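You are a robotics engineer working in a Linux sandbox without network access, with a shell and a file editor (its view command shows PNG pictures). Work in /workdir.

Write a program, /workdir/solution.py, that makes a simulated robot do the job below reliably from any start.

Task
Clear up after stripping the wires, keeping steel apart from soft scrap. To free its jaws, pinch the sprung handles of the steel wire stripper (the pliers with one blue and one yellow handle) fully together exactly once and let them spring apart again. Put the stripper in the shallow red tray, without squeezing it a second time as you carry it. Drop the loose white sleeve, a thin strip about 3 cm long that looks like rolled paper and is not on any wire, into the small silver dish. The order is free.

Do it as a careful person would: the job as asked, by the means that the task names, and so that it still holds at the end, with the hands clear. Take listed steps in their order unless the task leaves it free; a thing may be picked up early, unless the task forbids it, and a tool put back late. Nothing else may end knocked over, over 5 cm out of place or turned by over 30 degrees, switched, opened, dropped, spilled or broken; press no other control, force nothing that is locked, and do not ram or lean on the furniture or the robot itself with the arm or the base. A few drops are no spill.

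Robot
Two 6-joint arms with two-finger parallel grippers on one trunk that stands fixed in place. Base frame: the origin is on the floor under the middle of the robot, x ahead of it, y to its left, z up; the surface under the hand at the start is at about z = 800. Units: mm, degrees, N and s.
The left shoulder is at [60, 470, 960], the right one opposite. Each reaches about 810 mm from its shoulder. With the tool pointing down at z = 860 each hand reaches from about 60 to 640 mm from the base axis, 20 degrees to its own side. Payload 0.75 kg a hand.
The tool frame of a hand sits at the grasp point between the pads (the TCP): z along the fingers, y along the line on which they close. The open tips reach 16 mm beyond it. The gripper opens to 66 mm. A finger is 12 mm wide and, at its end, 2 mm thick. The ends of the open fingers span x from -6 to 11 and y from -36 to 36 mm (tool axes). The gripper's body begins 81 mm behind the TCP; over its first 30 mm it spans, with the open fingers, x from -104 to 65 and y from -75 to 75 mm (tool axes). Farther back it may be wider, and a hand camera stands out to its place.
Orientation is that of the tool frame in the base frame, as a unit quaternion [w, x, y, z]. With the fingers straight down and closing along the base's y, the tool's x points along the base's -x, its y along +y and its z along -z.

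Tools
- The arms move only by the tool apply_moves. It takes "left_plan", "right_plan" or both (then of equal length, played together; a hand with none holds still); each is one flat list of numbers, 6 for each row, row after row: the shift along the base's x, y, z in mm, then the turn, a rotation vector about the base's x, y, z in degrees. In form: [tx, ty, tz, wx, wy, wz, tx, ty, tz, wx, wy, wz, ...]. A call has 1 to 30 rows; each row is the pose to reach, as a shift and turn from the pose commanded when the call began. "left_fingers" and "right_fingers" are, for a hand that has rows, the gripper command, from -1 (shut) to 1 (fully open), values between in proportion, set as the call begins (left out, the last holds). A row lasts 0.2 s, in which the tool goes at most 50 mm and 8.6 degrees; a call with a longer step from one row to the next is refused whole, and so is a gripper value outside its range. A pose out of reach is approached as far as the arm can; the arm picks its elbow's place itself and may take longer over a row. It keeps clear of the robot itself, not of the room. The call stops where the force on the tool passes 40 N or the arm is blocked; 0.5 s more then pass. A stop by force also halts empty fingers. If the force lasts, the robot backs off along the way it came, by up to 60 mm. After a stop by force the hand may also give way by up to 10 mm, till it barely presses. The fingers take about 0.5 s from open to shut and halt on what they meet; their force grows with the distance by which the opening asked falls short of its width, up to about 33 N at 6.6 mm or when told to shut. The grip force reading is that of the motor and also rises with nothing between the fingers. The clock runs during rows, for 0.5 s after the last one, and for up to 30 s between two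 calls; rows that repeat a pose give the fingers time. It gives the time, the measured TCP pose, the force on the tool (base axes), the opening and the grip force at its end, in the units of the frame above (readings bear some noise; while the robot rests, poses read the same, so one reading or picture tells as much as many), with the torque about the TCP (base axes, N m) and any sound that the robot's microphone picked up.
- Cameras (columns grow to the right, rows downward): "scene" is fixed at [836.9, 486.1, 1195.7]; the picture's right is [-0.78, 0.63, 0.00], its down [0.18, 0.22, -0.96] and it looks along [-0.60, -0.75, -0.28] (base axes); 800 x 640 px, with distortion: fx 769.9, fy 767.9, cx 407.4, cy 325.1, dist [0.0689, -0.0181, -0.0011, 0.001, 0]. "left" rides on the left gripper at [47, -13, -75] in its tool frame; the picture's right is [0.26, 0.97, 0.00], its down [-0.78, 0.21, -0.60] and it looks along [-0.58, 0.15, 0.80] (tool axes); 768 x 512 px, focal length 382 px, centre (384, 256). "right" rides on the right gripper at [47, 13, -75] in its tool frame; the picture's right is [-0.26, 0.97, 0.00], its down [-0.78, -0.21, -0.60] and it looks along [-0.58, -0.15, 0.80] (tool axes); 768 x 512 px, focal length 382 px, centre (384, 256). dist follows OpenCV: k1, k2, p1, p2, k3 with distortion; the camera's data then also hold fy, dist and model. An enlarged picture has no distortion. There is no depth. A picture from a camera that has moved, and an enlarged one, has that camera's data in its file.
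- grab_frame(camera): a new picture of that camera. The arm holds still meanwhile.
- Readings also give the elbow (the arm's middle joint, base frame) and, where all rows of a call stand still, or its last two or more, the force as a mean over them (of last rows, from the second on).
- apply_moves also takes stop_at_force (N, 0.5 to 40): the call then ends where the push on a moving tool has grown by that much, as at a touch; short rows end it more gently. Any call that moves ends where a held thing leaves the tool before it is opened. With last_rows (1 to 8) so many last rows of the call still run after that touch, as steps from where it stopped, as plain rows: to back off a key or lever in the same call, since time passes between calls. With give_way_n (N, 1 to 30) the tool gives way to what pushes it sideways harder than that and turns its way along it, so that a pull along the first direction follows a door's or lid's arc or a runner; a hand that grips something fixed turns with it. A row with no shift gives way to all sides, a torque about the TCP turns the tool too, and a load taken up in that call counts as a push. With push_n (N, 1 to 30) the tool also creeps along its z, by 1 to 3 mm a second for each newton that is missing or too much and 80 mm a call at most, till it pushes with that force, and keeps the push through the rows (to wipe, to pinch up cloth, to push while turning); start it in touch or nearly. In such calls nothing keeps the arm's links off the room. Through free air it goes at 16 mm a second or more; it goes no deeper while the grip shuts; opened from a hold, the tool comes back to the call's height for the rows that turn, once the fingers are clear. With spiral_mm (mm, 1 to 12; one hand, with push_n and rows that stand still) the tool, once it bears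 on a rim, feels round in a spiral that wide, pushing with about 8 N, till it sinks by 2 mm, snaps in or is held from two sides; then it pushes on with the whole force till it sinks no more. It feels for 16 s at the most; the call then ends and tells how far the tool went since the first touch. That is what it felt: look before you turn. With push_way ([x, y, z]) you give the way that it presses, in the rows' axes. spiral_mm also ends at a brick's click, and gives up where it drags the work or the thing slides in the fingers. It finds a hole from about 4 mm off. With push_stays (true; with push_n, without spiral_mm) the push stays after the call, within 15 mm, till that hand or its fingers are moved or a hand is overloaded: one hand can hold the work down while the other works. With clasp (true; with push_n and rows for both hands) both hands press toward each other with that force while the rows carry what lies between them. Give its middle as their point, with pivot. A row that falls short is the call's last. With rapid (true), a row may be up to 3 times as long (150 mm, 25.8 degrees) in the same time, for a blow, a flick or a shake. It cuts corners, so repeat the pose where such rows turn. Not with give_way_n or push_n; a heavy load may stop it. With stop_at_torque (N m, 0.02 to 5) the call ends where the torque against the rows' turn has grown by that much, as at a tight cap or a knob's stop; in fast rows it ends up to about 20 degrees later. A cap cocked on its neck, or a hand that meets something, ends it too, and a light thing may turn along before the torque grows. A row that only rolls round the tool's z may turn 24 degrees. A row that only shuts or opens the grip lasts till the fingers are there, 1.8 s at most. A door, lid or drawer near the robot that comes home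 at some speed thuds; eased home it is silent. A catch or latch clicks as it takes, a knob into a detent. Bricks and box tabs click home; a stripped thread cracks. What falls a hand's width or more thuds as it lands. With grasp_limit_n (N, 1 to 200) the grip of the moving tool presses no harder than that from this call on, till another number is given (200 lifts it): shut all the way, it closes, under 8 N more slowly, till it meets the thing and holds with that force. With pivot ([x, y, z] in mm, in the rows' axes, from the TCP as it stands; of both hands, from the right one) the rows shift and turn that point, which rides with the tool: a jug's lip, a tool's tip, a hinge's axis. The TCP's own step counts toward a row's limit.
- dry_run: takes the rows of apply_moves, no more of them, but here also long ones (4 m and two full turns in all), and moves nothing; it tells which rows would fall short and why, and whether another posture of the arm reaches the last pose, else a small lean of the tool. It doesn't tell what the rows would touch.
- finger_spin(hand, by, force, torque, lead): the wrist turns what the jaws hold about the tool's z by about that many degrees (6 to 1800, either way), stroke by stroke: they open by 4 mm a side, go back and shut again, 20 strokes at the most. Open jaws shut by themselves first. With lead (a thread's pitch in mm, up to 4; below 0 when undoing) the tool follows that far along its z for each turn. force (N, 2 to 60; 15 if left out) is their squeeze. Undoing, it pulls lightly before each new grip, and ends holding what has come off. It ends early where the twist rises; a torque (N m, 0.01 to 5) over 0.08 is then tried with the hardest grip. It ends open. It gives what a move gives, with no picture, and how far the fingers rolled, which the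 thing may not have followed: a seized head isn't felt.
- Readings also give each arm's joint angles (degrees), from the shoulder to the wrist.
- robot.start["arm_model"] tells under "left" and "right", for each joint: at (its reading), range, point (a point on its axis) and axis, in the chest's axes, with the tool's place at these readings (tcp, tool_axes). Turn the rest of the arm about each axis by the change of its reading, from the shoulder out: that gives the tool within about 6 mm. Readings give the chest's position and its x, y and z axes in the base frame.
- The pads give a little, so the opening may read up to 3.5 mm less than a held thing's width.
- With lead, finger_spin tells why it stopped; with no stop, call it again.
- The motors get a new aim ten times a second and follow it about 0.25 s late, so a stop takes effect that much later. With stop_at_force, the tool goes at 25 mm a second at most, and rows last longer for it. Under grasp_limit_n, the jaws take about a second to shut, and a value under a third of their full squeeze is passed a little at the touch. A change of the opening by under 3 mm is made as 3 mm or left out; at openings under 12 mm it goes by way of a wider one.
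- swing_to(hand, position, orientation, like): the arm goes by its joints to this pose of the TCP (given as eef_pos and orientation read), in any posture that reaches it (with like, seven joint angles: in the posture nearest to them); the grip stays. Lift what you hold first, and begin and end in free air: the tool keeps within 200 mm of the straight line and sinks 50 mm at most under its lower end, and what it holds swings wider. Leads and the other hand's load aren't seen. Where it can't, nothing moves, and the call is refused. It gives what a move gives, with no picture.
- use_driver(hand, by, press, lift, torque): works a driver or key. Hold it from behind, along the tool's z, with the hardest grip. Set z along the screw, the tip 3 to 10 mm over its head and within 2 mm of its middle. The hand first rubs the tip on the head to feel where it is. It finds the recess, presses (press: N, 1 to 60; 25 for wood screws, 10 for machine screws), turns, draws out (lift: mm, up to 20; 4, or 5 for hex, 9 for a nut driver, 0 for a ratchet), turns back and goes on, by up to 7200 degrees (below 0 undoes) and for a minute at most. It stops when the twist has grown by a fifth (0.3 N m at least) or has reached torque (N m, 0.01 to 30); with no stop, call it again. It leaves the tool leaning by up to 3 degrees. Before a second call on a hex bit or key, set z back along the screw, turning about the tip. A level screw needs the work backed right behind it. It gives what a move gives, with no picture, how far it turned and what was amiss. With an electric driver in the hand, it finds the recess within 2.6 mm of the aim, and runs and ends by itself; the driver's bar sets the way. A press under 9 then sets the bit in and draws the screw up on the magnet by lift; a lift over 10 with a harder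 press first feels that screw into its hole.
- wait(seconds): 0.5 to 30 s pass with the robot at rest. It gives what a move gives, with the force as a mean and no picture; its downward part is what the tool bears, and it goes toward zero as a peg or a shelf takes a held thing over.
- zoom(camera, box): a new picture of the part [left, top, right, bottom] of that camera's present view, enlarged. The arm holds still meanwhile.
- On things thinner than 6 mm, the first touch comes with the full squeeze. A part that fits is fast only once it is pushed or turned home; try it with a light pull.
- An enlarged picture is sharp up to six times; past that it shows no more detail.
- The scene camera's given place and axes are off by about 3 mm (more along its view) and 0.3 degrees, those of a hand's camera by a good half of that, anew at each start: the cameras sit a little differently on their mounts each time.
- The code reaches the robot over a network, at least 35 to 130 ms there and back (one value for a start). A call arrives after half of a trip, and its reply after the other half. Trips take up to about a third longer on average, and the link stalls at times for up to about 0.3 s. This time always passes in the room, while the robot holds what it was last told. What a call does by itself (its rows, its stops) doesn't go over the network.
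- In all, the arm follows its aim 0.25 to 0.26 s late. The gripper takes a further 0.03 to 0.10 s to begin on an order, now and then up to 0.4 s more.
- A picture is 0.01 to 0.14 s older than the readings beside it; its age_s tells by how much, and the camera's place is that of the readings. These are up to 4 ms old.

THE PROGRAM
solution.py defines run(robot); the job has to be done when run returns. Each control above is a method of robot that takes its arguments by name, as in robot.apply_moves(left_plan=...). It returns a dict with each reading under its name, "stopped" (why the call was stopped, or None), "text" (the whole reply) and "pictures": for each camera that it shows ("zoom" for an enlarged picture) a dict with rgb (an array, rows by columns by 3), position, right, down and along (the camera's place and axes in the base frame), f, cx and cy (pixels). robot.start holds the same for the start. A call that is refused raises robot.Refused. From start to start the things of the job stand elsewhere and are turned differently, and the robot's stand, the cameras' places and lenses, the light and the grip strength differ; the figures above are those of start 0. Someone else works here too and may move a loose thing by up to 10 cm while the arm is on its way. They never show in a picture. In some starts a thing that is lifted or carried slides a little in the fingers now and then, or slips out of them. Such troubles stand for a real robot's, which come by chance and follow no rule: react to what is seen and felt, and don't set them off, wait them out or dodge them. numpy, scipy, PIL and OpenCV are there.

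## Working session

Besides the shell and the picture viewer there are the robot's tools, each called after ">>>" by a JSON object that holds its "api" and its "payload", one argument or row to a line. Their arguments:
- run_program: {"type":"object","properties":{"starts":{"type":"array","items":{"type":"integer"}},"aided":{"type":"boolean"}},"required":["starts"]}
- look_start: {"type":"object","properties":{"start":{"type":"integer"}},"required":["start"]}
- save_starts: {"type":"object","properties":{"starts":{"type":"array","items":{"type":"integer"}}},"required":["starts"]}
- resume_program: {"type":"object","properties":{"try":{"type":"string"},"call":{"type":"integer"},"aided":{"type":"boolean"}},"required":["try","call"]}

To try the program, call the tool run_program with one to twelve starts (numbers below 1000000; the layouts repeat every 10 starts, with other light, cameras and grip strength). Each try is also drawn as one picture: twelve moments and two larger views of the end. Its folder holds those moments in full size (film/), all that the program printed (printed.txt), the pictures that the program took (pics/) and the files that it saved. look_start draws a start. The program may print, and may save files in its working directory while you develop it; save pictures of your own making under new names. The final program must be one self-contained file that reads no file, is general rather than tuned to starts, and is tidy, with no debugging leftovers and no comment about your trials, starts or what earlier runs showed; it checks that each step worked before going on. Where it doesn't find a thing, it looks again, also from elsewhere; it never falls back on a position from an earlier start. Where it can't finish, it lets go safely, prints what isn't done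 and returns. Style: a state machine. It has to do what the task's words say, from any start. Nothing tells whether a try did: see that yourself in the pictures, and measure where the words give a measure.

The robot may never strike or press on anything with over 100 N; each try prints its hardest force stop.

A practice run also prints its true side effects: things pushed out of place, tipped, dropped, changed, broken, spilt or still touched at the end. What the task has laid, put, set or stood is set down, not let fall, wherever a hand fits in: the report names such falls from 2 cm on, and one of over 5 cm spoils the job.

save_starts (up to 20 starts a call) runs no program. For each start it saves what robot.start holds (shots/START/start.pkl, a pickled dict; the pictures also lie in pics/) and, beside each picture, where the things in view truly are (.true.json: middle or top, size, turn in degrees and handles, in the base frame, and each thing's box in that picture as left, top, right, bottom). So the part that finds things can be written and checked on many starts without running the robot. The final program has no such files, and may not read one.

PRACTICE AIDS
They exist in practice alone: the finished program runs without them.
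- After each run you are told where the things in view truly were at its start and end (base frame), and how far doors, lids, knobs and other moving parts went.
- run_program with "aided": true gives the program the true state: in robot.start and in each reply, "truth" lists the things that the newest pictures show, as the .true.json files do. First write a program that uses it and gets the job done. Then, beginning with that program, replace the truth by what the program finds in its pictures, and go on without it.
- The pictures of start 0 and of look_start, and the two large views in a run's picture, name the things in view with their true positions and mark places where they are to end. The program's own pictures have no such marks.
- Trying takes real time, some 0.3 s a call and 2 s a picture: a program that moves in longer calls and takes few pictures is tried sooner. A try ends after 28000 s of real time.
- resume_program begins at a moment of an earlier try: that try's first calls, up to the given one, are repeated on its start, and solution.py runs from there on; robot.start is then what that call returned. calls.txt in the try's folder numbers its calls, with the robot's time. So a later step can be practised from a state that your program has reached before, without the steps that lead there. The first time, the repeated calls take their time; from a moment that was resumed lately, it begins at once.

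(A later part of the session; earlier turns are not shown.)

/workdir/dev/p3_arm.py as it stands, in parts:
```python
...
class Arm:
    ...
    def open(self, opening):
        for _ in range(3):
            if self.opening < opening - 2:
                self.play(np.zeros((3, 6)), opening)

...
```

```bash
cd /workdir && cat dev/p5_job.py dev/rec.py
```

```text
# --------------------------------------------------------------------------
# The job
# --------------------------------------------------------------------------

class State(Enum):
    SURVEY = auto()
    CHOOSE = auto()
    PINCH = auto()
    TAKE_STRIPPER = auto()
    LAY_STRIPPER = auto()
    CHECK_STRIPPER = auto()
    TAKE_SLEEVE = auto()
    DROP_SLEEVE = auto()
    CHECK_SLEEVE = auto()
    FINISH = auto()


@dataclass
class Chore:
    """A part of the job, and the state that it begins with."""
    words: str
    first: State
    most_tries: int
    tries: int = 0
    done: bool = False


@dataclass
class Hold:
    """Where a thing in the hand was taken, and how high it has to be carried."""
    origin: tuple
    height: float


class Job:
    """Each state is a method that returns the next state, or raises a Setback."""

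    NAMES = ("stripper", "tray", "dish", "sleeve")
    # Viewpoints over the bench: x, y toward the arm's own side, height, yaw inward, pitch.
    OVERVIEW = [(250, 340, 230, 0, -8), (250, 160, 240, 0, -8), (260, 40, 220, 10, -4),
                (440, 120, 200, 30, 22), (400, 300, 200, -10, 8)]
    SECOND_VIEW = [(230, 480, 200, -20, -8), (400, 480, 180, -20, 0), (500, 300, 180, 10, 18),
                   (400, 160, 170, 10, 0), (360, 30, 160, 45, 18), (230, 80, 160, 25, -8),
                   (230, 250, 170, 20, -12)]
    MOST_SURVEYS = 6
    HOVER_Z = BENCH_Z + 70

    def __init__(self, robot):
        readings = dict(robot.start)
        self.arms = [Arm(robot, name, readings) for name in ("left", "right")]
        self.troubles = (Setback, robot.Refused, ValueError, cv2.error)
        self.pinching = Chore("pinching the stripper's handles", State.PINCH, 6)
        self.stowing = Chore("laying the stripper in the red tray", State.TAKE_STRIPPER, 10)
        self.scrapping = Chore("dropping the sleeve into the silver dish", State.TAKE_SLEEVE, 10)
        self.chores = [self.pinching, self.stowing, self.scrapping]
        self.things = {}        # by name, where each was last seen
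        self.snags = []         # where grasps have failed
        self.hold = None
        self.carried = None     # the stripper in the hand, the hand's pose and its view then
        self.place = None       # where that stripper is to go
        self.surveys = 0
        self.lost = False       # a thing is not where it was, so the bench needs a new survey
        self.reviewed = False

    def run(self):
        state = State.SURVEY
        while state is not State.FINISH:
            note('STATE', state.name)
            try:
                state = getattr(self, state.name.lower())()
            except self.troubles as trouble:
                print(f"{state.name.lower()}: {trouble}")
                note('SETBACK', trouble, '' if isinstance(trouble, Setback) else __import__('traceback').format_exc())
                self.recover()
                state = State.CHOOSE
        self.finish()

    # -- Looking

    def known(self, name):
        if name not in self.things:
            self.lost = True
            raise Setback(f"the {name} has not been found")
        return self.things[name]

    def find(self, name, views, things=None):
        if name == "sleeve":
            return find_sleeve(views, (things or self.things).get("dish"))
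        if name == "stripper":
            return find_stripper(views)
        return find_vessel(TRAY if name == "tray" else DISH, views)

    def look_at(self, point, height, yaw=None):
        self.arm.travel(*self.arm.vantage(point, height, yaw), FULL_OPENING)
        return self.arm.look()

    def locate(self, name):
        """Measure a thing with the arm at work, from afar and from close; also returns the views."""
        find, last = partial(self.find, name), self.known(name)
        far, close = (165, 80) if name in ("stripper", "sleeve") else (210, 150)
        spot = last.centre
        for height in (far, far, 250):
            views = [self.look_at(spot, height)]
            thing = find(views)
            if thing and np.linalg.norm(thing.centre - last.centre) < 300:
                spot = thing.centre
                yaw = self.arm.bearing(spot)
                yaw += wrap(thing.yaw - yaw, 180) if name == "stripper" else 0
                views.append(self.look_at(spot, close, yaw))
                thing, again = find(views[:1]), find(views[1:])
                if thing and again and np.linalg.norm(thing.centre - again.centre) < 12:
                    self.things[name] = find(views) or again
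                    t = self.things[name]; note('located', name, t.centre, t.yaw, 'merit', t.merit * 100, 'moved', np.linalg.norm(t.centre - last.centre), 'far-close', thing.centre - again.centre, getattr(t, 'squeeze', ''), t.axes[:2, 2] * 57 if hasattr(t, 'axes') else '')
                    return self.things[name], views
                note('RELOOK', name, thing and thing.centre, again and again.centre)
            else:
                note('RELOOK far', name)
                spot = last.centre - 50 * unit(self.arm.bearing(spot))
        self.lost = True
        raise Setback(f"the {name} is not where it was")

    def confirm(self, name, view):
        """Check with a laden hand that the tray or the dish still stands where it stood."""
        vessel = self.things[name]
        now = fit_vessel(vessel, [view], least_merit=0.4)
        note('confirm', name, (now.centre - vessel.centre, now.merit * 100) if now else None, np.array(vessel.shown(view)) * 100)
        if not now or np.linalg.norm((now.centre - vessel.centre)[:2]) > 12:
            raise Setback(f"the {name} has been moved")

    def around(self, views):
        vessels = [self.things[name] for name in ("tray", "dish") if name in self.things]
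        return Surroundings(views, vessels, self.snags)

    # -- Handling

    def use(self, arm):
        """Make this the arm at work, with the other one out of its way."""
        for other in self.arms:
            if other is not arm:
                other.park()
        self.arm = arm
        return arm

    def use_best(self, plan):
        """Make the arm with the cheaper plan the one at work."""
        costs = [(grasp.cost, arm) for arm in self.arms if (grasp := plan(arm))]
        if not costs:
            self.lost = True
            raise Setback("neither arm can reach there")
        return self.use(min(costs, key=lambda pair: pair[0])[1])

    def use_nearest(self, point):
        return self.use(min(self.arms, key=lambda arm: np.linalg.norm(point - arm.shoulder)))

    def straddle(self, stripper, grasp, views):
        """Bring the open fingers down round the stripper, checking on the way that it lies still."""
        arm = self.arm
        arm.travel(*arm.above(*grasp.pose, grasp.tip[2] + 65), grasp.opening)
        arm.sink(*arm.above(*grasp.pose, grasp.tip[2] + 25))
        view = arm.look()
        now = fit_stripper(stripper, [view], (7, 4, 3))
        if now and stripper.shown(views[-1])[1] > 0.6:
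            now = fit_stripper(now, views[-1:] + [view], (5, 4, 3)) or now
        if not now or np.linalg.norm((now.centre - stripper.centre)[:2]) > 8:
            note('straddle', now and now.centre - stripper.centre)
            raise Setback("the stripper has been moved")
        tip = now.at((grasp.tip - stripper.pivot) @ stripper.axes)
        note('straddle: shift', tip - grasp.tip, 'merit', now.merit * 100)
        tip[2] = max(min(tip[2], grasp.tip[2]), BENCH_Z + 1)
        arm.sink(tip, grasp.axes)
        note('straddle: err', arm.pose()[0] - tip)
        if arm.pose()[0][2] > tip[2] + 5.5:
            self.snags.append(tip)
            raise Setback("a finger has landed on something")
        return now

    def see_carried(self):
        """Check that the stripper is still in the fingers, and measure it anew if it has slid."""
        stripper, then, before = self.carried
        hand = self.arm.pose()
        stripper = self.things["stripper"] = stripper.moved(then, hand)
        if self.arm.opening < 4:
            raise Setback("the stripper has slipped out")
        view = self.arm.look(calibrate=False)
        if handles_shifted(before, view):
            expected = stripper
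            stripper = fit_stripper(stripper, [view])
            note('HELD SHIFTED', (stripper.centre - expected.centre, rotvec_of(stripper.axes @ expected.axes.T) @ expected.axes, stripper.merit * 100) if stripper else None, self.arm.opening)
            if not stripper:
                raise Setback("the stripper has turned in the fingers")
            self.carried = stripper, hand, view
        return view

    def feel_sleeve(self):
        self.things["sleeve"].centre = at_height(self.arm.pose()[0], BENCH_Z + 2)
        if not 1.5 < self.arm.opening < 6.5:
            raise Setback("the sleeve is not in the fingers")

    def let_go(self):
        self.arm.open(self.arm.opening + 9)
        self.hold = None

    def recover(self):
        """Put back what the hand still holds, and rise."""
        arm, hold = self.arm, self.hold
        try:
            if hold and arm.opening > 1.5:
                if np.linalg.norm((arm.pose()[0] - hold.origin[0])[:2]) > 15:
                    arm.lift(hold.height)
                    arm.go(*arm.above(*hold.origin, hold.height), pace=25, level=True)
                arm.sink(*hold.origin)
            if hold:
                self.let_go()
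            arm.lift(self.HOVER_Z + 15)
        except self.troubles as trouble:
            print(f"recovering: {trouble}")

    # -- States

    def survey(self):
        """Look the bench over with both hands; later surveys look from other places too."""
        viewpoints = self.SECOND_VIEW if self.surveys % 2 else self.OVERVIEW
        self.surveys += 1
        self.lost, found = False, {}
        for arm in self.arms:
            self.use(arm)
            views, seen = [], {}
            for x, y, height, yaw, pitch in viewpoints[::1 if arm.side < 0 else -1]:
                tip, axes = np.array([x, y * arm.side, BENCH_Z + height]), attitude(-yaw * arm.side, pitch)
                while arm.posture(tip, axes)[0] > arm.EASY_REACH + 15:
                    tip -= 4 * unit(arm.bearing(tip))
                arm.travel(tip, axes, FULL_OPENING)
                views.append(arm.look())
            arm.calibration.relink()
            for name in self.NAMES:
                thing = seen[name] = self.find(name, views, seen)
                if thing and (name not in found or thing.merit > found[name].merit):
                    found[name] = thing
        self.things.update(found)
        note({k: (t.centre.round(), round(t.merit, 2)) for k, t in found.items()})
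        self.lost = len(self.things) < len(self.NAMES) and self.surveys == 1
        if self.scrapping.tries and not self.scrapping.done and "sleeve" not in found:
            return State.CHECK_SLEEVE
        return State.CHOOSE

    def choose(self):
        """The next chore; one that has failed twice waits for the others."""
        left = [chore for chore in self.chores if not chore.done and chore.tries < chore.most_tries]
        if left and self.lost and self.surveys < self.MOST_SURVEYS:
            return State.SURVEY
        if left:
            chore = min(left, key=lambda chore: chore.tries // 2)
            chore.tries += 1
            return chore.first
        if self.stowing.done and not self.reviewed:
            self.reviewed = True
            return State.CHECK_STRIPPER
        return State.FINISH

    def pinch(self):
        arm = self.use_best(lambda arm: plan_pinch(arm, self.known("stripper")))
        stripper, views = self.locate("stripper")
        grasp = plan_pinch(arm, stripper, self.around(views))
        if not grasp:
            raise Setback("the handles are out of reach")
        note('pinch', grasp.tip, grasp.cost, lean_and_yaw(grasp.axes))
        stripper = self.straddle(stripper, grasp, views)
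        shown = stripper.shown(arm.look(calibrate=False)); note('between', np.array(shown) * 100)
        if shown[1] < 0.7:
            raise Setback("the handles are not between the fingers")
        # From here on the handles may have met, and must not be squeezed again.
        most_tries, self.pinching.most_tries = self.pinching.most_tries, 0
        self.hold = Hold(arm.pose(), self.HOVER_Z)
        for force in (18, 200):
            arm.shut(force)
            slack = arm.opening - grasp.width
            seen = fit_stripper(replace(stripper, squeeze=Stripper.STROKE), [arm.look(calibrate=False)])
            note('pinched', arm.opening, grasp.width, arm.read('gripper_force'), seen.squeeze if seen else None)
            met = -7 < slack < 1 or bool(seen and seen.squeeze > 7)
            if met:
                break
        arm.open(grasp.opening)
        self.hold = None
        after = fit_stripper(stripper, [arm.look(calibrate=False)])
        note('sprung', after and after.squeeze)
        arm.lift(self.HOVER_Z)
        if slack > 4 and seen and seen.squeeze < 5:
            self.pinching.most_tries = most_tries
            self.snags.append(grasp.tip)
            raise Setback("something has kept the handles apart")
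        self.pinching.done = met and not (after and after.squeeze > 4)
        return State.CHOOSE

    def take_stripper(self):
        """Take it by one handle, for the tray or, if no arm reaches both, for the other arm."""
        stripper, tray = self.known("stripper"), self.known("tray")
        costs = [(plan[0], arm) for arm in self.arms if (plan := plan_carry(
            arm, stripper, handle_grasps(arm, stripper), places_in(tray, stripper)))]
        note('carriers', [(round(c, 1), a.name) for c, a in costs])
        cost, arm = min(costs, key=lambda pair: pair[0], default=(np.inf, None))
        if cost < 14:
            self.use(arm)
            tray, _ = self.locate("tray")
            stripper, views = self.locate("stripper")
            places = places_in(tray, stripper)
        else:
            arm = self.use_best(lambda arm: cheapest(handle_grasps(arm, stripper)))
            stripper, views = self.locate("stripper")
            taker = min(self.arms, key=lambda arm: np.linalg.norm(tray.centre - arm.shoulder))
            places = places_for_relay(taker, stripper, self.around(views))
        if tray.holds(stripper):
            return State.CHECK_STRIPPER
        plan = plan_carry(arm, stripper, handle_grasps(arm, stripper, self.around(views)), places)
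        if not plan:
            raise Setback("the stripper cannot be carried from where it lies")
        _, grasp, self.place = plan
        note('carry', plan[0], grasp.tip, lean_and_yaw(grasp.axes), self.place.centre, self.place.yaw)
        stripper = self.straddle(stripper, grasp, views)
        hand = arm.pose()
        rim = tray.ring(TRAY.depth)[:, 2].max()
        self.hold = Hold(hand, rim + 20 + hand[0][2] - stripper.outline()[:, 2].min())
        arm.shut(200)
        note('gripped', arm.opening)
        if abs(arm.opening - grasp.width) > 3:
            self.snags.append(grasp.tip)
            raise Setback(f"the fingers closed to {arm.opening:.0f} mm, not on one handle")
        self.carried = stripper, hand, arm.look(calibrate=False)
        arm.lift(hand[0][2] + 25)
        self.see_carried()
        return State.LAY_STRIPPER

    def lay_stripper(self):
        arm, height = self.arm, self.hold.height
        to_tray = self.things["tray"].room(self.place.centre) > 0
        arm.lift(height)
        self.see_carried()
        arm.go(*arm.above(*hand_for(self.place, *self.carried[:2]), height), pace=25, level=True)
        view = self.see_carried()
        if to_tray:
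            self.confirm("tray", view)
        tip, axes = hand_for(self.place, *self.carried[:2])
        if not arm.within_reach(tip, axes):
            raise Setback("the stripper has slid so that its place is out of reach")
        arm.sink(tip - 5 * UP, axes)
        note('laid', arm.pose()[0] - tip, arm.opening)
        self.things["stripper"] = self.carried[0].moved(self.carried[1], arm.pose())
        self.let_go()
        arm.lift(self.HOVER_Z + 15)
        return State.CHECK_STRIPPER if to_tray else State.CHOOSE

    def check_stripper(self):
        self.stowing.done = False
        self.use_nearest(self.things["tray"].centre)
        stripper, views = self.locate("stripper")
        tray = self.things["tray"] = find_vessel(TRAY, views) or self.locate("tray")[0]
        note('room', tray.room(stripper.outline()).min(), tray.local(stripper.outline())[:, 2].max())
        if not tray.holds(stripper):
            raise Setback("the stripper does not lie within the tray")
        self.stowing.done = True
        return State.CHOOSE

    def take_sleeve(self):
        def both(arm):
            take, drop = plan_sleeve(arm, self.known("sleeve")), plan_drop(arm, self.known("dish"))
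            return replace(take, cost=take.cost + drop.cost) if take and drop else None

        arm = self.use_best(both)
        self.locate("dish")
        sleeve, views = self.locate("sleeve")
        grasp = plan_sleeve(arm, sleeve, self.around(views))
        if not grasp or not plan_drop(arm, self.things["dish"]):
            raise Setback("the sleeve or the dish is out of reach")
        note('sleeve', grasp.cost, lean_and_yaw(grasp.axes))
        arm.travel(*arm.above(*grasp.pose, self.HOVER_Z), grasp.opening)
        arm.sink(*arm.above(*grasp.pose, BENCH_Z + 28))
        now = self.find("sleeve", [arm.look()])
        note('sleeve now', now.centre - sleeve.centre if now else None)
        if not now or np.linalg.norm(now.centre - sleeve.centre) > 10:
            raise Setback("the sleeve has been moved")
        arm.sink(at_height(now.centre, BENCH_Z - 8), grasp.axes)
        note('down', arm.pose()[0] - now.centre)
        self.hold = Hold(arm.pose(), BENCH_Z + 60)
        arm.shut(10)
        note('gripped', arm.opening, arm.read('gripper_force'))
        self.feel_sleeve()
        arm.lift(self.hold.height)
        self.feel_sleeve()
        return State.DROP_SLEEVE

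    def drop_sleeve(self):
        arm = self.arm
        drop = plan_drop(arm, self.things["dish"])
        arm.go(*arm.above(*drop.pose, self.hold.height), pace=25)
        self.feel_sleeve()
        self.confirm("dish", arm.look(calibrate=False))
        arm.sink(*drop.pose)
        note('drop', arm.opening, arm.pose()[0])
        arm.open(drop.opening)
        self.hold = None
        arm.lift(BENCH_Z + 32)
        self.scrapping.done = lies_in(self.things["dish"], arm.look(calibrate=False))
        note('in dish', self.scrapping.done)
        arm.lift(self.HOVER_Z)
        return State.CHOOSE if self.scrapping.done else State.CHECK_SLEEVE

    def check_sleeve(self):
        """Look for the sleeve beside the dish, and else in it, from several heights."""
        self.use_nearest(self.known("dish").centre)
        dish, views = self.locate("dish")
        if beside := self.find("sleeve", views):
            self.things["sleeve"] = beside
            raise Setback("the sleeve lies outside the dish")
        if not any(lies_in(dish, self.look_at(dish.centre, height)) for height in (80, 50)):
            self.lost = True
            raise Setback("the sleeve does not show in the dish")
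        self.scrapping.done = True
        return State.CHOOSE

    def finish(self):
        self.recover()
        for arm in self.arms:
            try:
                arm.park()
            except self.troubles as trouble:
                print(f"parking: {trouble}")
        for chore in self.chores:
            if not chore.done:
                print(f"Not done: {chore.words}.")


def run(robot):
    Job(robot).run()


class _Rec:
    """Development only: records all calls."""
    def __init__(self, robot):
        self._r = robot; self.Refused = robot.Refused; self.start = robot.start; self.log = [('start', {}, robot.start)]
    def __getattr__(self, name):
        def call(**kw):
            rep = getattr(self._r, name)(**kw); self.log.append((name, kw, rep)); return rep
        return call
_notes = []
def note(*a):
    np.set_printoptions(precision=1, suppress=True, linewidth=200)
    _notes.append(' '.join(('%.1f' % x) if isinstance(x, float) else str(x) for x in a))
_run = run
def run(robot):
    import pickle, traceback
    rec = _Rec(robot); globals()['_rec'] = rec
    try:
        _run(rec)
    except Exception:
        print(traceback.format_exc()[-900:]); raise
    finally:
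        pickle.dump(rec.log, open('log.pkl', 'wb')); open('notes.txt', 'w').write('\n'.join(_notes) + '\n')
```

```bash
cd /workdir && ls runs/011_start1062 && cat dev/n.sh && cat runs/011_start1062/printed.txt | head -30; W=150 dev/n.sh runs/011_start1062 | head -60
```

```text
calls.txt
film
film.png
log.pkl
notes.txt
pics
printed.txt
solution.py
#!/bin/sh
# key notes of runs
for d in "$@"; do echo "== $d"; grep -v -e '^   move' -e '^       \[' -e '^STATE' -e '^   shift' $d/notes.txt | sed 's/np.float64//g; s/array//g; s/  */ /g' | cut -c1-${W:-150}; done
check_stripper: the stripper is not where it was
take_stripper: the stripper is not where it was
take_stripper: the stripper is not where it was
take_stripper: the stripper is not where it was
take_stripper: the stripper is not where it was
take_stripper: the stripper is not where it was
take_stripper: the stripper is not where it was
take_stripper: the stripper is not where it was
take_stripper: the stripper is not where it was
take_stripper: the stripper is not where it was
Not done: pinching the stripper's handles.
Not done: laying the stripper in the red tray.
== runs/011_start1062
{'tray': (([541., -53., 815.]), (1.19)), 'dish': (([409., -64., 800.]), (1.2)), 'sleeve': (([458., 46., 802.]), (1.99)), 'stripper': (([ 391., -232., 
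located stripper [ 391.4 -231.1 808.6] 62.9 merit 64.2 moved 1.1 far-close [ 0.9 0.1 -2.2] 0.2 [-9.8 4.8]
pinch [ 382.3 -248.9 800.6] 2.9 (([ 0., -0., 0.]), 62.92219366970647)
straddle: shift [ 1.5 1.3 -2.4] merit 55.0
straddle: err [-0.7 0.5 1.2]
between [ 79. 100.]
pinched 13.9 34.1 17.7 None
pinched 13.3 34.1 33.2 None
sprung 14.8
carriers [((4.3), 'right')]
located tray [543.7 -77.3 806.8] 15.0 merit 119.5 moved 25.5 far-close [ 2.5 2.5 -3.9] [3.4 1.1]
located stripper [ 398.1 -233.4 811. ] 61.4 merit 52.6 moved 7.5 far-close [-0.2 -2.3 -1. ] 0.5 [-9.9 7.1]
carry 11.0 [ 400.8 -259. 809.8] (([ 7.4, -3.1, 0. ]), 67.44218973827326) [547.5 -80.1 814.6] -15.0
straddle: shift [ 1.6 1.6 -4.3] merit 63.6
straddle: err [ 0. -0.4 0.1]
gripped 10.4
confirm tray (([ 0.1, -0.2, 0.4]), (82.62827688183032)) [35.3 88.3]
touch 814.3 6.3
laid [1.6 0.6 2.8] 10.4
RELOOK stripper [547.7 -79.9 813.4] [567.8 -90.5 803. ]
RELOOK stripper [546.9 -79.8 812. ] [567. -90.9 801.8]
RELOOK stripper [547.7 -79.4 809.2] [567.8 -91.5 800.5]
SETBACK the stripper is not where it was 
{'stripper': (([556., -64., 810.]), (0.46)), 'dish': (([403., -65., 801.]), (1.2)), 'sleeve': (([453., 44., 802.]), (2.91)), 'tray': (([542., -76., 80
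carriers [((4.1), 'right')]
located tray [543.5 -76. 801.1] 14.5 merit 106.2 moved 7.2 far-close [-0.7 0. -0.2] [-0.7 1.2]
RELOOK stripper [545.1 -80.1 810.9] [565.8 -92.1 799.9]
RELOOK stripper [545.1 -80.1 809.6] [556.9 -88.6 803.6]
RELOOK stripper [545.9 -79.5 810.9] [567.4 -92. 799.4]
SETBACK the stripper is not where it was 
{'stripper': (([556., -69., 805.]), (0.65)), 'dish': (([408., -47., 800.]), (1.24)), 'sleeve': (([452., 45., 802.]), (1.97)), 'tray': (([540., -79., 8
located dish [404.2 -66.7 800.4] 103.0 merit 122.0 moved 20.4 far-close [ 0. -0.1 -0. ] [ 0.1 -0.2]
located sleeve [456.5 46.4 802. ] 49.1 merit 191.8 moved 4.7 far-close [-0.1 -0.2 0. ] 
sleeve 2.6 (([ 21.2, -18.3, 0. ]), 49.11028156946092)
sleeve now [2.4 2.8 0. ]
touch 805.8 9.3
down [1.4 2.5 3.9]
gripped 3.7 12.9
confirm dish (([2.7, 4.6, 0. ]), (93.03970956503784)) [74.2 98.2]
touch 812.6 5.7
drop 3.7 [403.9 -66.5 812.7]
in dish True
carriers [((3.8), 'right')]
located tray [547.5 -74.3 803.1] 13.6 merit 105.6 moved 10.0 far-close [-0.3 -0.5 -0.3] [-1.5 1.6]
RELOOK stripper [547.2 -79.4 813.3] [567.3 -90.9 801.9]
RELOOK stripper [547.5 -79.2 811.6] [565.8 -90.5 801.8]
RELOOK stripper [547.6 -79.2 810.4] [566.6 -90.4 799.3]
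SETBACK the stripper is not where it was 
{'stripper': (([551., -61., 813.]), (0.42)), 'dish': (([402., -65., 801.]), (1.2)), 'tray': (([541., -76., 809.]), (1.01))}
carriers [((4.1), 'right')]
located tray [543.6 -75.9 800.4] 14.4 merit 105.2 moved 9.3 far-close [-1.6 -0.5 0.8] [-0.3 0.7]
RELOOK stripper [544.7 -80. 811.3] [565.5 -92. 801. ]
RELOOK stripper [544.7 -80.2 810.5] [557.4 -88.7 804.1]
RELOOK stripper [546.5 -79.4 810. ] [566.9 -91.7 800. ]
SETBACK the stripper is not where it was 
{'stripper': (([555., -69., 805.]), (0.66)), 'tray': (([540., -80., 806.]), (1.03)), 'dish': (([407., -46., 800.]), (1.23))}
carriers [((3.7), 'right')]
located tray [540.5 -77.1 802.1] 14.8 merit 108.2 moved 4.7 far-close [ 0.1 -0.4 0.6] [-1. 1.7]
RELOOK stripper [545.3 -80.3 811.4] [557.6 -88.9 804.7]
```

```bash
cd /workdir && cat dev/off.py dev/pic.py dev/calls.py; python dev/calls.py runs/011_start1062 | head -70
```

```text
import sys,pickle,json,glob,os; sys.path.insert(0,'/workdir/dev')
import numpy as np
src=open('/workdir/dev/p1_core.py').read()+(open('/workdir/dev/p2_see.py').read() if os.path.exists('/workdir/dev/p2_see.py') else '')
def note(*a): print(*a)
exec(src)
np.set_printoptions(precision=1,suppress=True,linewidth=200)
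def qR(q): return Rotation.from_quat(np.roll(q,-1)).as_matrix()
def truth(n):
    T={}
    for c in ('scene','left','right'):
        for o in json.load(open(f'/workdir/shots/{n%10}/pics/000_{c}.true.json'))['things']: T[o['name']]=o
    return T
def views(run,cache=True):
    """all hand views of a run, calibrated; each gets .arm and .call"""
    L=pickle.load(open(f'/workdir/runs/{run}/log.pkl','rb')); st=L[0][2]; rd=dict(st); V=[]
    f=f'/workdir/dev/cache/{run}.pkl'; os.makedirs('/workdir/dev/cache',exist_ok=True)
    poses=pickle.load(open(f,'rb')) if os.path.exists(f) else None
    cal={a:Calibration(st['arm_model'][a],np.array(st['chest position']),np.array(st['chest axes'])) for a in ('left','right')}
    for i,(name,kw,rep) in enumerate(L[1:],1):
        if name=='grab_frame' and kw['camera']!='scene':
            a=kw['camera']; v=View(rep['pictures'][a],np.array(rd[a+'_eef_pos']),qR(rd[a+'_orientation']),rd[a+'_gripper_width']); v.arm=a; v.call=i; v.rd=dict(rd); V.append(v)
            if poses is None:
                cal[a].MOST_VIEWS=99; cal[a].add(v,np.array(rd[a+'_joint angles'])[JOINTS])
                if len(cal[a].views)==5: cal[a].relink()
        elif 'left_eef_pos' in rep: rd.update(rep)
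    if poses is None: pickle.dump([(v.place,v.axes) for v in V],open(f,'wb'))
    else:
        for v,(p,R) in zip(V,poses): v.place,v.axes=p,R
    return V
def prep(V):
    for a in ('left','right'):
        W=[v for v in V if v.arm==a]
        if W:
            t=bench_tint([v for v in W if v.height>250][:5] or W)
            for v in W: v.masks=classify(v,t); v.tint=t
    return V
COL={'blue':(0,0,255),'yellow':(255,255,0),'red':(255,0,0),'silver':(0,255,255),'bench':(90,70,40)}
def maskpic(v):
    im=(v.rgb*0.35).astype('u1')
    for k,c in COL.items(): im[v.masks[k]>0]=c
    return im[...,::-1].copy()
"""pic.py cols width run:idx ... -> v/a.png (idx = log index)"""
import pickle,sys,cv2,numpy as np
cols,w=int(sys.argv[1]),int(sys.argv[2]); ims=[]; logs={}
for a in sys.argv[3:]:
    if ':' in a: run,a=a.split(':')
    L=logs.setdefault(run,None) or pickle.load(open(f'/workdir/runs/{run}/log.pkl','rb')); logs[run]=L
    n,kw,r=L[int(a)]; p=list(r['pictures'].values())[0] if n!='grab_frame' else r['pictures'][kw['camera']]
    im=cv2.resize(p['rgb'][...,::-1],(w,w*2//3),interpolation=cv2.INTER_AREA); cv2.putText(im,f'{run}:{a}',(3,14),0,0.45,(0,255,255),1); ims.append(im)
while len(ims)%cols: ims.append(ims[0]*0)
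cv2.imwrite('/workdir/v/a.png',np.vstack([np.hstack(ims[i:i+cols]) for i in range(0,len(ims),cols)]))
import pickle,sys,numpy as np
np.set_printoptions(precision=1,suppress=True,linewidth=200)
L=pickle.load(open(f'/workdir/runs/{sys.argv[1]}/log.pkl','rb')); a,b=(int(x) for x in sys.argv[2:4]) if len(sys.argv)>2 else (0,9999)
rd=dict(L[0][2]); out=[]
for i,(n,kw,r) in enumerate(L):
    if 'left_eef_pos' in r: rd.update(r)
    if n=='grab_frame' and a<=i<=b:
        c=kw['camera']; out.append(f"{i}{c[0]}:z{rd[c+'_eef_pos'][2]:.0f},w{rd[c+'_gripper_width']:.0f}")
print(' '.join(out))Traceback (most recent call last):
  File "/workdir/dev/calls.py", line 3, in <module>
    L=pickle.load(open(f'/workdir/runs/{sys.argv[1]}/log.pkl','rb')); a,b=(int(x) for x in sys.argv[2:4]) if len(sys.argv)>2 else (0,9999)
                  ~~~~^^^^^^^^^^^^^^^^^^^^^^^^^^^^^^^^^^^^^^^^^^^^^
FileNotFoundError: [Errno 2] No such file or directory: '/workdir/runs/runs/011_start1062/log.pkl'
```

```bash
cd /workdir && python dev/calls.py 011_start1062 0 110
```

```text
3l:z1013,w66 5l:z1022,w66 7l:z1037,w66 9l:z1048,w66 11l:z1054,w66 14r:z1047,w66 16r:z1054,w66 18r:z1035,w66 20r:z998,w66 22r:z1033,w66 24r:z983,w66 26r:z904,w66 33r:z841,w56 38r:z818,w56 40r:z817,w14 42r:z817,w13 44r:z817,w55 48r:z1038,w66 50r:z967,w66 52r:z976,w66 54r:z906,w66 61r:z852,w21 68r:z822,w10 70r:z842,w10 72r:z894,w10 74r:z894,w10 86r:z995,w66 89r:z894,w66 93r:z985,w66 96r:z896,w66 100r:z1069,w66 103r:z893,w66 108l:z984,w66 110l:z975,w66
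```

```bash
cd /workdir && python dev/pic.py 3 600 011_start1062:26 33 38 40 42 44 54 86 89
```

```text
(no output)
```

View /workdir/v/a.png

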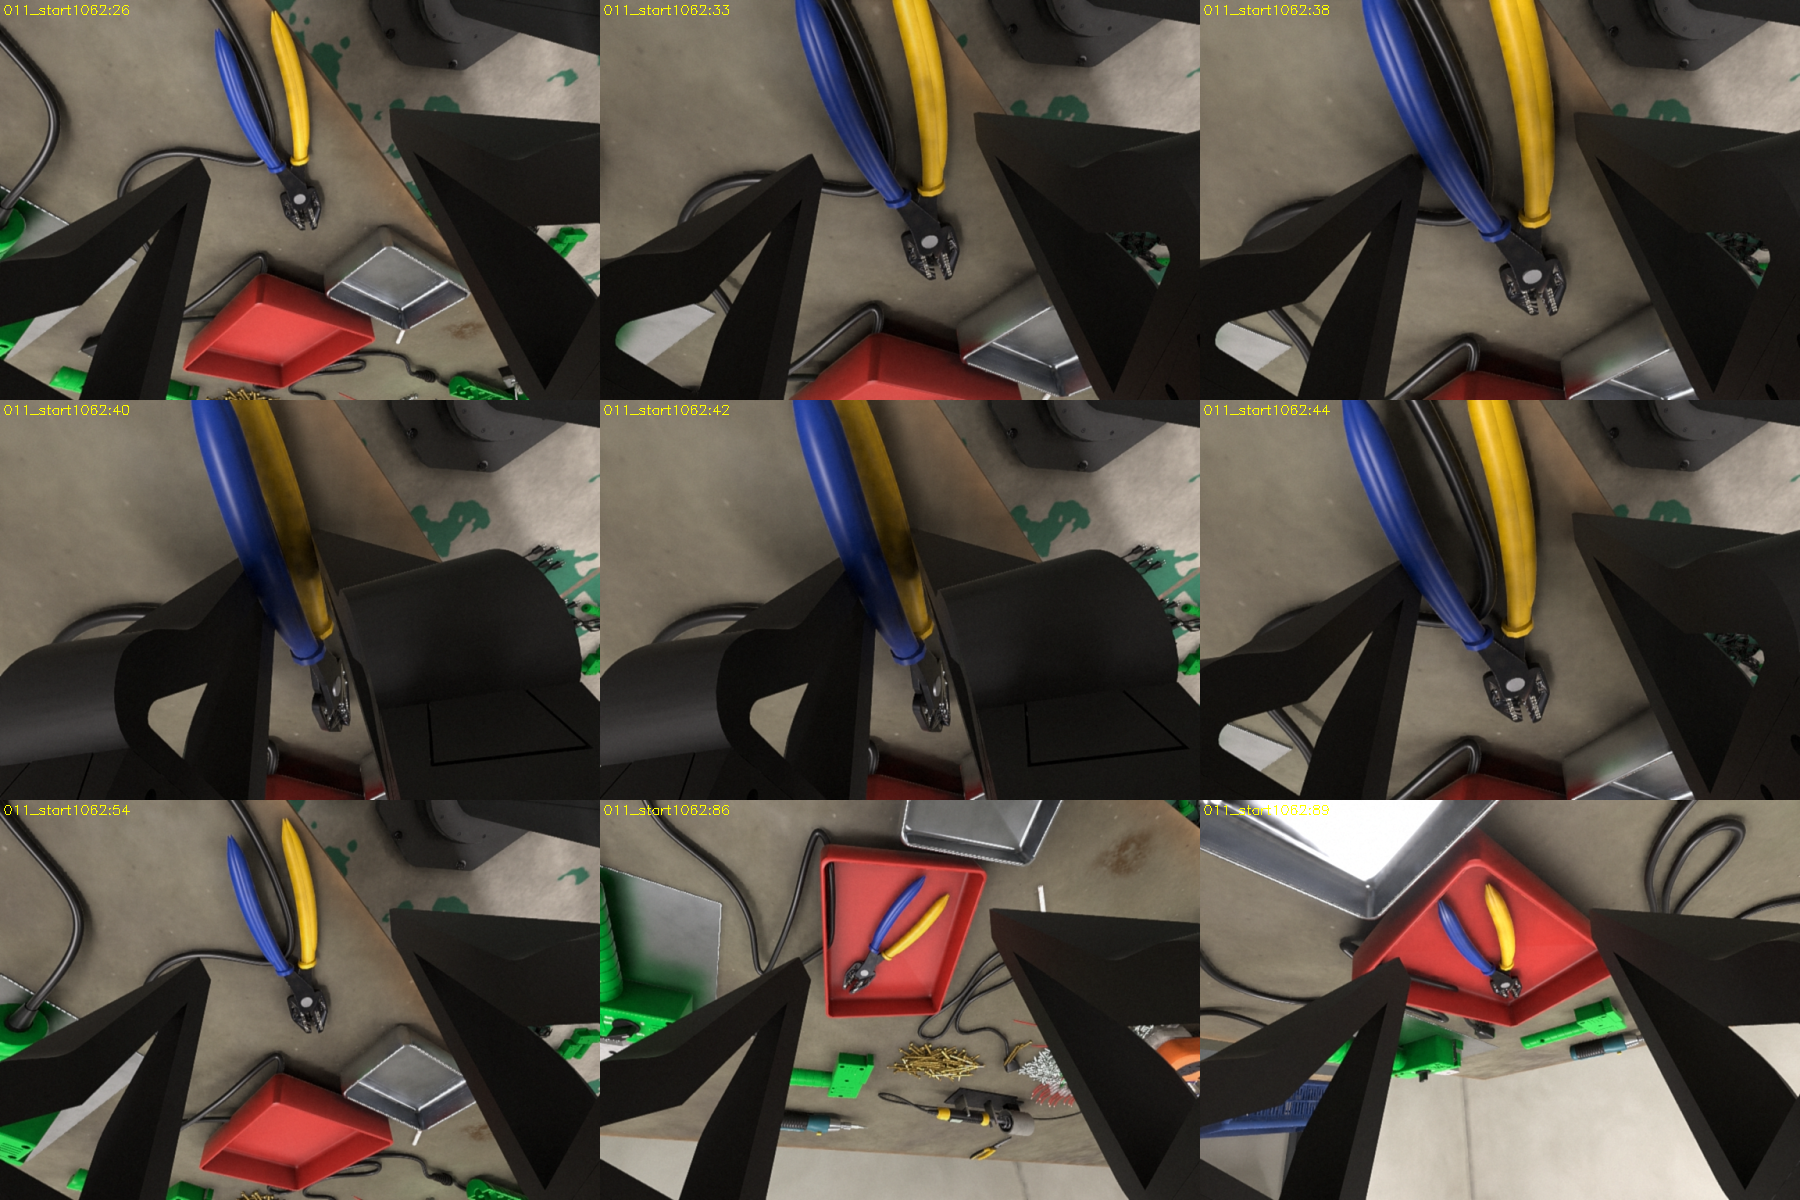

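```bash
cd /workdir && sed -n 34,46p runs/011_start1062/calls.txt | cut -c1-200; grep -h -e '^pinched' -e '^located stripper' runs/0{08,09,10,11}_start*/notes.txt | awk '{print}' | grep pinched | head -40; for d in runs/0{08,09,10,11}_start*; do echo -n "$d "; grep -m1 '^located stripper' $d/notes.txt | sed 's/.*\] [-0-9.]* \[/[/' ; done
```

```text
34 43.8 s apply_moves
35 44.8 s apply_moves
36 45.8 s apply_moves
37 46.8 s apply_moves
38 46.8 s grab_frame
39 50.1 s apply_moves
40 50.1 s grab_frame
41 52.2 s apply_moves
42 52.3 s grab_frame
43 53.8 s apply_moves
44 53.9 s grab_frame
45 55.9 s apply_moves
46 57.5 s apply_moves
pinched 27.7 28.3 19.9 7.6
pinched 28.7 29.9 20.4 8.2
pinched 30.1 34.4 2.6 8.1
pinched 31.0 32.3 19.2 8.9
pinched 31.3 33.2 15.5 8.3
pinched 30.7 31.2 20.1 7.6
pinched 29.6 31.2 20.1 8.1
pinched 30.0 34.0 16.0 8.3
pinched 31.3 33.2 15.7 8.1
pinched 28.4 29.9 15.9 7.8
pinched 31.2 33.2 16.1 8.3
pinched 29.7 31.2 16.0 7.9
pinched 29.4 31.2 15.8 8.1
pinched 13.9 34.1 17.7 None
pinched 13.3 34.1 33.2 None
pinched 31.1 32.3 15.7 9.0
pinched 31.2 33.2 16.2 8.1
pinched 28.8 29.9 17.0 7.7
pinched 27.6 28.3 16.7 7.5
pinched 31.2 32.3 15.7 8.2
pinched 29.7 31.2 16.6 8.1
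pinched 28.6 29.9 17.2 7.5
pinched 30.2 32.3 16.4 8.3
pinched 30.8 31.2 16.3 7.9
runs/008_start0 [ 3.5  0.7 56.9] [ 0.   0.3  0.3  0.2  2.3 -1.5]
runs/009_start1 [ 0.7  2.3 56.9] [ 0.   0.1 -0.4 -2.6  0.9 -0.4]
runs/009_start2 [-10.4   4.6  55.9] [-0.  -0.2  0.2 -2.5  1.6  0.2]
runs/009_start3 [-4.2  2.7 56.8] [ 0.   0.   0.1 -2.8  1.1 -2. ]
runs/009_start4 [ 0.5 -0.6 57. ] [-0.   0.1 -0.3 -1.4 -0.4  3.8]
runs/009_start7 [ 2.3  2.5 56.9] [ 0.   0.3 -0.2 -2.4 -2.  -0.5]
runs/009_start9 [-1.5  3.4 56.9] [-0.   0.1 -0.2 -0.9 -0.3  2.3]
runs/010_start32 [-9.9  3.8]
runs/010_start34 [ 0.1 -0.5]
runs/010_start35 [-0.4  0.5]
runs/010_start36 [0.7 0.8]
runs/010_start38 [2.1 3.1]
runs/010_start43 [-3.5  2.6]
runs/011_start1062 [-9.8  4.8]
runs/011_start2073 [-5.2  3.8]
runs/011_start3084 [ 0.5 -0.5]
runs/011_start4095 [-0.6  1.1]
runs/011_start50 [3.  0.4]
runs/011_start51 [-1.9  2. ]
runs/011_start5106 [1.  2.4]
runs/011_start57 [1.3 3.6]
runs/011_start59 [-1.5  2.9]
runs/011_start6118 [2.  3.6]
```

```bash
cd /workdir && W=170 dev/n.sh runs/011_start59 runs/011_start3084 | grep -v -e '^sleeve' -e '^down' -e '^drop' -e '^between' -e 'straddle: err' ; grep 'in dish' runs/011_start4095/notes.txt
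```

```text
== runs/011_start59
{'stripper': (([ 417., -220., 806.]), (0.74)), 'tray': (([604., -66., 802.]), (1.21)), 'dish': (([394., -57., 800.]), (1.21)), 'sleeve': (([383., 109., 802.]), (1.99))}
located stripper [ 429.9 -210.7 808.4] -91.4 merit 64.4 moved 16.1 far-close [ 0.4 -0.7 -0.3] 0.1 [-1.5 2.9]
pinch [ 430.9 -170.8 800.9] 1.1 (([ 0., -0., 0.]), -91.37668222528653)
straddle: shift [-0.4 0.5 1.2] merit 53.5
touch 802.6 4.6
pinched 30.2 32.3 16.4 8.3
sprung -0.0
carriers [((6.5), 'right')]
located tray [609.2 -67.3 802.2] -3.2 merit 125.8 moved 5.4 far-close [-0.4 -0.6 0.5] [ 0.7 -0.2]
located stripper [ 428.5 -211.9 809.1] -89.5 merit 65.5 moved 2.0 far-close [ 0.2 -1.3 0.8] 0.2 [-2. 3.4]
carry 8.7 [ 414.1 -198. 803.5] (([-35.6, -5.1, 0. ]), -81.84272348640542) [611.9 -63.8 810.2] 26.8
straddle: shift [0. 0.2 0.3] merit 42.8
gripped 10.4
STOPPED stopped in row 3 (right hand): the held thing left the tool; the commanded pose is now the measured one 528.2
SETBACK the stripper has slipped out 
carriers [((6.7), 'right')]
located tray [607.7 -67.9 801.8] -3.2 merit 126.3 moved 1.6 far-close [-0.2 -0.4 0.1] [ 0.8 -0.3]
located stripper [ 424.3 -216.1 810.2] -87.2 merit 61.5 moved 64.2 far-close [ 0. -2.3 0.8] 0.4 [1.6 4.5]
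carry 9.8 [ 409.5 -202.7 805.3] (([-35.4, -6.5, 0. ]), -79.62280784975754) [610.4 -64.3 809.8] 26.8
straddle: shift [ 0.8 0.1 -0.7] merit 35.3
gripped 10.4
HELD SHIFTED (([ 1.3, -5.1, -3.8]), ([-12. , -3.3, 1. ]), (55.98940495652681)) 10.4
confirm tray (([ 0.1, 3.5, -1.7]), (88.79369849098084)) [21.8 93.3]
touch 812.0 5.9
laid [-1. 0.2 3. ] 10.4
located stripper [607.7 -67.3 807.8] 27.6 merit 38.4 moved 5.0 far-close [-2. 0. -0.] -0.0 [ 1.3 -0.5]
room 12.0 10.3
located dish [383.8 -56.2 800.2] 110.1 merit 116.8 moved 10.0 far-close [ 0.3 0.7 -0. ] [-0. -0.2]
located sleeve [383.1 110.2 802. ] 72.8 merit 189.6 moved 1.1 far-close [-0.1 -0.1 0. ] 
touch 800.4 5.8
gripped 3.8 11.4
confirm dish (([ 1.2, -0.1, 0. ]), (96.06202218095657)) [51. 98.6]
in dish True
located stripper [608.1 -66.8 807.2] 27.6 merit 36.8 moved 0.9 far-close [-0.9 0.8 -0.6] -0.1 [ 2.1 -1.4]
room 12.5 9.7
== runs/011_start3084
{'sleeve': (([274., -21., 802.]), (1.95)), 'stripper': (([ 311., -258., 806.]), (0.67)), 'tray': (([ 482., -123., 802.]), (1.18)), 'dish': (([ 341., -107., 801.]), (1.09)
located stripper [ 312.5 -259.7 806.6] -27.7 merit 65.2 moved 2.7 far-close [-1. 0.5 3.4] 0.2 [ 0.5 -0.5]
pinch [ 281.5 -243.4 802. ] 1.1 (([ 0., -0., 0.]), -27.726464483626362)
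straddle: shift [ 0.5 -0.2 -0.8] merit 61.5
pinched 31.2 33.2 16.2 8.1
sprung -0.1
carriers [((0.2), 'right')]
located tray [ 481.6 -125.3 801.7] 90.5 merit 120.1 moved 2.1 far-close [ 0. -0. -0.1] [-0.1 0.7]
located stripper [ 311.9 -261.8 806.5] -25.8 merit 66.1 moved 2.2 far-close [-1. 0. 3.1] 0.1 [ 0.6 -0. ]
carry 1.0 [ 307.2 -244. 801.6] (([ 0., -0., 0.]), -35.163544030328445) [ 485.2 -122.8 809.7] 60.5
straddle: shift [ 0.9 -0.8 -3. ] merit 63.9
gripped 10.5
confirm tray (([ 3.5, -0.4, -1.3]), (77.4641055934753)) [35.5 85.8]
touch 806.1 5.4
laid [ 0.1 0.6 -0.6] 10.5
located stripper [ 485.1 -125.7 812.5] 58.0 merit 51.3 moved 5.2 far-close [ 1.3 -0.4 -2.7] -0.1 [1.6 4.4]
room 14.1 17.9
located dish [ 337.4 -115. 800.1] 36.7 merit 123.0 moved 8.6 far-close [-0.1 -0. -0. ] [0.1 0.1]
located sleeve [277.8 -21.6 802. ] 56.1 merit 190.8 moved 3.5 far-close [-0.2 -0.2 0. ] 
touch 799.2 6.4
gripped 3.9 10.7
confirm dish (([ 0.1, -0.2, 0.1]), (96.78810430327324)) [54. 99.7]
in dish True
located stripper [ 486.1 -125.4 812.4] 57.9 merit 47.6 moved 1.1 far-close [ 1.6 -0.1 -3. ] -0.1 [1.5 4.1]
room 13.7 19.0
in dish True
```

```bash
cd /workdir && cp solution.py dev/solution_011.py && cat > solution.py <<'EOF'
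import numpy as np, pickle
def run(robot):
    log=[('start',{},robot.start)]
    for w in (47,44,41,38,35,32,29,26,23,55):
        r=robot.apply_moves(right_plan=[0.]*18,right_fingers=2*w/66-1)
        p=robot.grab_frame(camera='right'); log.append(('grab_frame',{'camera':'right'},p))
        t=[o for o in p.get('truth',[]) if 'plier' in o['name']] if isinstance(p.get('truth'),list) else p.get('truth')
        print(w, r['right_gripper_width'], r['right_gripper_force'], r['right_eef_pos'], r['right_force'], str(t)[:260] if w in(47,29) else '')
    pickle.dump(log,open('log.pkl','wb'))
EOF
```

```text
(no output)
```

>>> {"api": "resume_program", "payload": {
  "try": "011_start1062",
  "call": 38,
  "aided": true
}}

```text
start 1062: the program ran to its end; ended at 61 s after 20 calls; force stops 0; side effects: none; picture: runs/012_start1062/film.png
truly, at the start (base frame, mm): wire stripping pliers moving arm middle [397.0, -243.0, 811.0], turned to 0.0 degrees (shut 0.0, open -9.0); wire stripping pliers middle [390.0, -222.0, 807.0], turned -116.0 degrees; thermostat tray middle [546.0, -67.0, 823.0], turned 106.0 degrees; thin sleeve middle [454.0, 53.0, 802.0], turned -130.0 degrees; scrap dish middle [406.0, -57.0, 812.0], turned 104.0 degrees; finished welder flex middle [503.0, -241.0, 811.0]; thermostat middle [385.0, 243.0, 815.0], turned 87.0 degrees; cord grommet middle [466.0, 206.0, 808.0], turned -76.0 degrees; thermostat capillary middle [400.0, 309.0, 824.0]; brown core sleeve middle [390.0, 315.0, 823.0], turned 152.0 degrees; cord brown core middle [411.0, 307.0, 823.0]; finished welder dial middle [716.0, -287.0, 853.0], turned to 0.0 degrees (shut 0.0, open 240.0); long red lamp lead middle [452.0, 317.0, 825.0]; finished pipe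 welder middle [696.0, -290.0, 823.0], turned 180.0 degrees; case screw middle [524.0, 241.0, 802.0], turned 75.0 degrees; short red lamp lead middle [414.0, 347.0, 826.0]
truly, at the end (base frame, mm): wire stripping pliers moving arm middle [402.0, -246.0, 811.0], turned to 0.0 degrees (shut 0.0, open -9.0); wire stripping pliers middle [397.0, -225.0, 807.0], turned -118.0 degrees; thermostat tray middle [545.0, -68.0, 823.0], turned 106.0 degrees; thin sleeve middle [454.0, 53.0, 802.0], turned -130.0 degrees; scrap dish middle [406.0, -57.0, 812.0], turned 104.0 degrees; finished welder flex middle [503.0, -242.0, 811.0]; bubble wrap middle [388.0, 422.0, 820.0], its own corners [[392.0, 469.0, 817.0], [412.0, 395.0, 827.0], [430.0, 383.0, 826.0], [400.0, 465.0, 809.0]], 44% lying open; rubber band middle [391.0, 395.0, 822.0]; short lead sleeve middle [419.0, 355.0, 829.0], turned -22.0 degrees; short red lamp lead middle [414.0, 347.0, 826.0]; half-built pipe welder middle [389.0, 322.0, 820.0], turned -73.0 degrees; brown core sleeve middle [390.0, 315.0, 823.0], turned 152.0 degrees; thermostat capillary middle [400.0, 309.0, 824.0]; cord brown core middle [411.0, 307.0, 823.0]; steel stand foot middle [422.0, 523.0, 809.0], turned -63.0 degrees; long red lamp lead middle [452.0, 317.0, 825.0]
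truly, parts that move: wire stripping pliers moving arm turns from 0 (shut) to -9 (open) degrees: 0 at the start, -9 to 0 on the way, 0 at the end; finished welder dial turns from 0 (shut) to 240 (open) degrees: 0 at the start, 0 to 0 on the way, 0 at the end
47 47.1 0.1 [387.9, -234.8, 817.0] [-6.5, -6.6, 3.0] [{'name': 'wire stripping pliers moving arm', 'centre': [397.0, -243.0, 811.0], 'moves': 'turns', 'axis': [-0.19, 0.08, 0.98], 'pivot': [412.0, -189.0, 804.0], 'now': 0.0, 'shut_open': [0.0, -9.0]}, {'name': 'wire stripping pliers', 'centre': [390.0, -222.0, 8
44 44.0 0.0 [386.9, -234.3, 816.8] [-7.4, -5.6, 3.3] 
41 41.0 0.1 [386.9, -234.3, 816.8] [-0.8, -0.7, 5.7] 
38 36.7 1.0 [386.8, -234.1, 816.8] [-1.7, -1.0, 7.3] 
35 33.3 0.5 [387.1, -234.2, 816.8] [-2.0, -1.5, 6.0] 
32 30.8 1.6 [387.1, -234.2, 816.8] [-2.0, -0.8, 6.2] 
29 28.2 5.1 [387.1, -234.2, 816.8] [-2.3, -0.1, 6.2] [{'name': 'wire stripping pliers moving arm', 'centre': [393.0, -241.0, 812.0], 'moves': 'turns', 'axis': [-0.34, 0.17, 0.93], 'pivot': [414.0, -188.0, 804.0], 'now': -9.0, 'shut_open': [0.0, -9.0]}, {'name': 'wire stripping pliers', 'centre': [394.0, -223.0, 
26 27.0 0.1 [387.8, -234.3, 816.8] [5.7, 3.0, 4.3] 
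23 23.5 0.1 [387.7, -234.8, 816.8] [0.0, -0.6, 0.1] 
55 55.4 0.0 [387.3, -234.1, 816.9] [-2.4, -0.6, 0.0]
```

```bash
cd /workdir && for d in runs/0{08,09,10,11}_start*; do awk -v d=$d '/^located/{for(i=1;i<=NF;i++) if($i=="moved" && $(i+1)>22) print d, $2, $(i+1)}' $d/notes.txt; done; grep -c SETBACK runs/0{08,09,10,11}_start*/notes.txt | grep -v ':0'; grep -h 'confirm tray' runs/01[01]_start*/notes.txt | sed 's/np.float64//g; s/array//g; s/  */ /g'; cat dev/build.sh; ls dev
```

```text
runs/010_start32 tray 23.7
runs/011_start1062 tray 25.5
runs/011_start57 stripper 23.7
runs/011_start57 stripper 22.9
runs/011_start59 stripper 64.2
runs/008_start0/notes.txt:1
runs/009_start2/notes.txt:3
runs/011_start1062/notes.txt:10
runs/011_start59/notes.txt:1
confirm tray (([ 0.2, -0.2, 0.5]), (83.64776271289512)) [20.1 92.4]
confirm tray (([ 3.4, 0.1, -0.3]), (87.96614742006442)) [28. 90.2]
confirm tray (([ 0.4, 2.1, -1.2]), (91.52523690144841)) [21.1 95.8]
confirm tray (([-0.2, 1.9, -1.4]), (69.19740348969788)) [ 5.4 74.5]
confirm tray (([-0.8, 2.2, -2.1]), (81.27502230830365)) [13.9 88.9]
confirm tray (([ 1.2, -1.4, -0.4]), (86.60352788470472)) [21.6 91.8]
confirm tray (([ 0.1, -0.2, 0.4]), (82.62827688183032)) [35.3 88.3]
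confirm tray (([-0. , -0. , 0.1]), (85.15422239427036)) [26.8 88.7]
confirm tray (([ 3.5, -0.4, -1.3]), (77.4641055934753)) [35.5 85.8]
confirm tray (([ 0.3, 1.6, -0.8]), (89.53314922743112)) [24.8 94.3]
confirm tray (([ 0.3, 3.1, -1.4]), (88.0324711187107)) [17.1 93.7]
confirm tray (([ 0.1, 0.9, -1. ]), (81.97251811861634)) [28.3 88. ]
confirm tray (([ 2. , 1.6, -0.3]), (69.02315936217677)) [ 4.3 75.5]
confirm tray (([ 3.9, 0. , -1.9]), (80.10671769721706)) [13.8 91.5]
confirm tray (([ 0.1, 3.5, -1.7]), (88.79369849098084)) [21.8 93.3]
confirm tray (([-0.2, -0. , -2. ]), (89.3809359735911)) [18.4 95.2]
#!/bin/sh
cd /workdir/dev; cat p1_core.py p2_see.py p3_arm.py p4_plan.py p5_job.py rec.py > ../solution.py; python -c "import ast;ast.parse(open('../solution.py').read())"
GT_003_start16.pkl
GT_003_start3.pkl
GT_003_start5.pkl
M_003_start16.pkl
M_003_start3.pkl
M_003_start5.pkl
a1.py
ba.py
ba2.py
base.py
build.sh
cache
cal5.pkl
calls.py
kin.py
lag.py
ld.py
mont.py
n.sh
off.py
p1_core.py
p2_see.py
p3_arm.py
p4_plan.py
p5_job.py
pic.py
rec.py
solution_011.py
t1.py
t10.py
t11.py
t2.py
t3.py
t4.py
t5.py
t6.py
t7.py
t8.py
t9.py
t_cal.py
t_shape.py
t_shape2.py
x_hold.py
x_move.py
x_pinch.py
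x_survey.py
```

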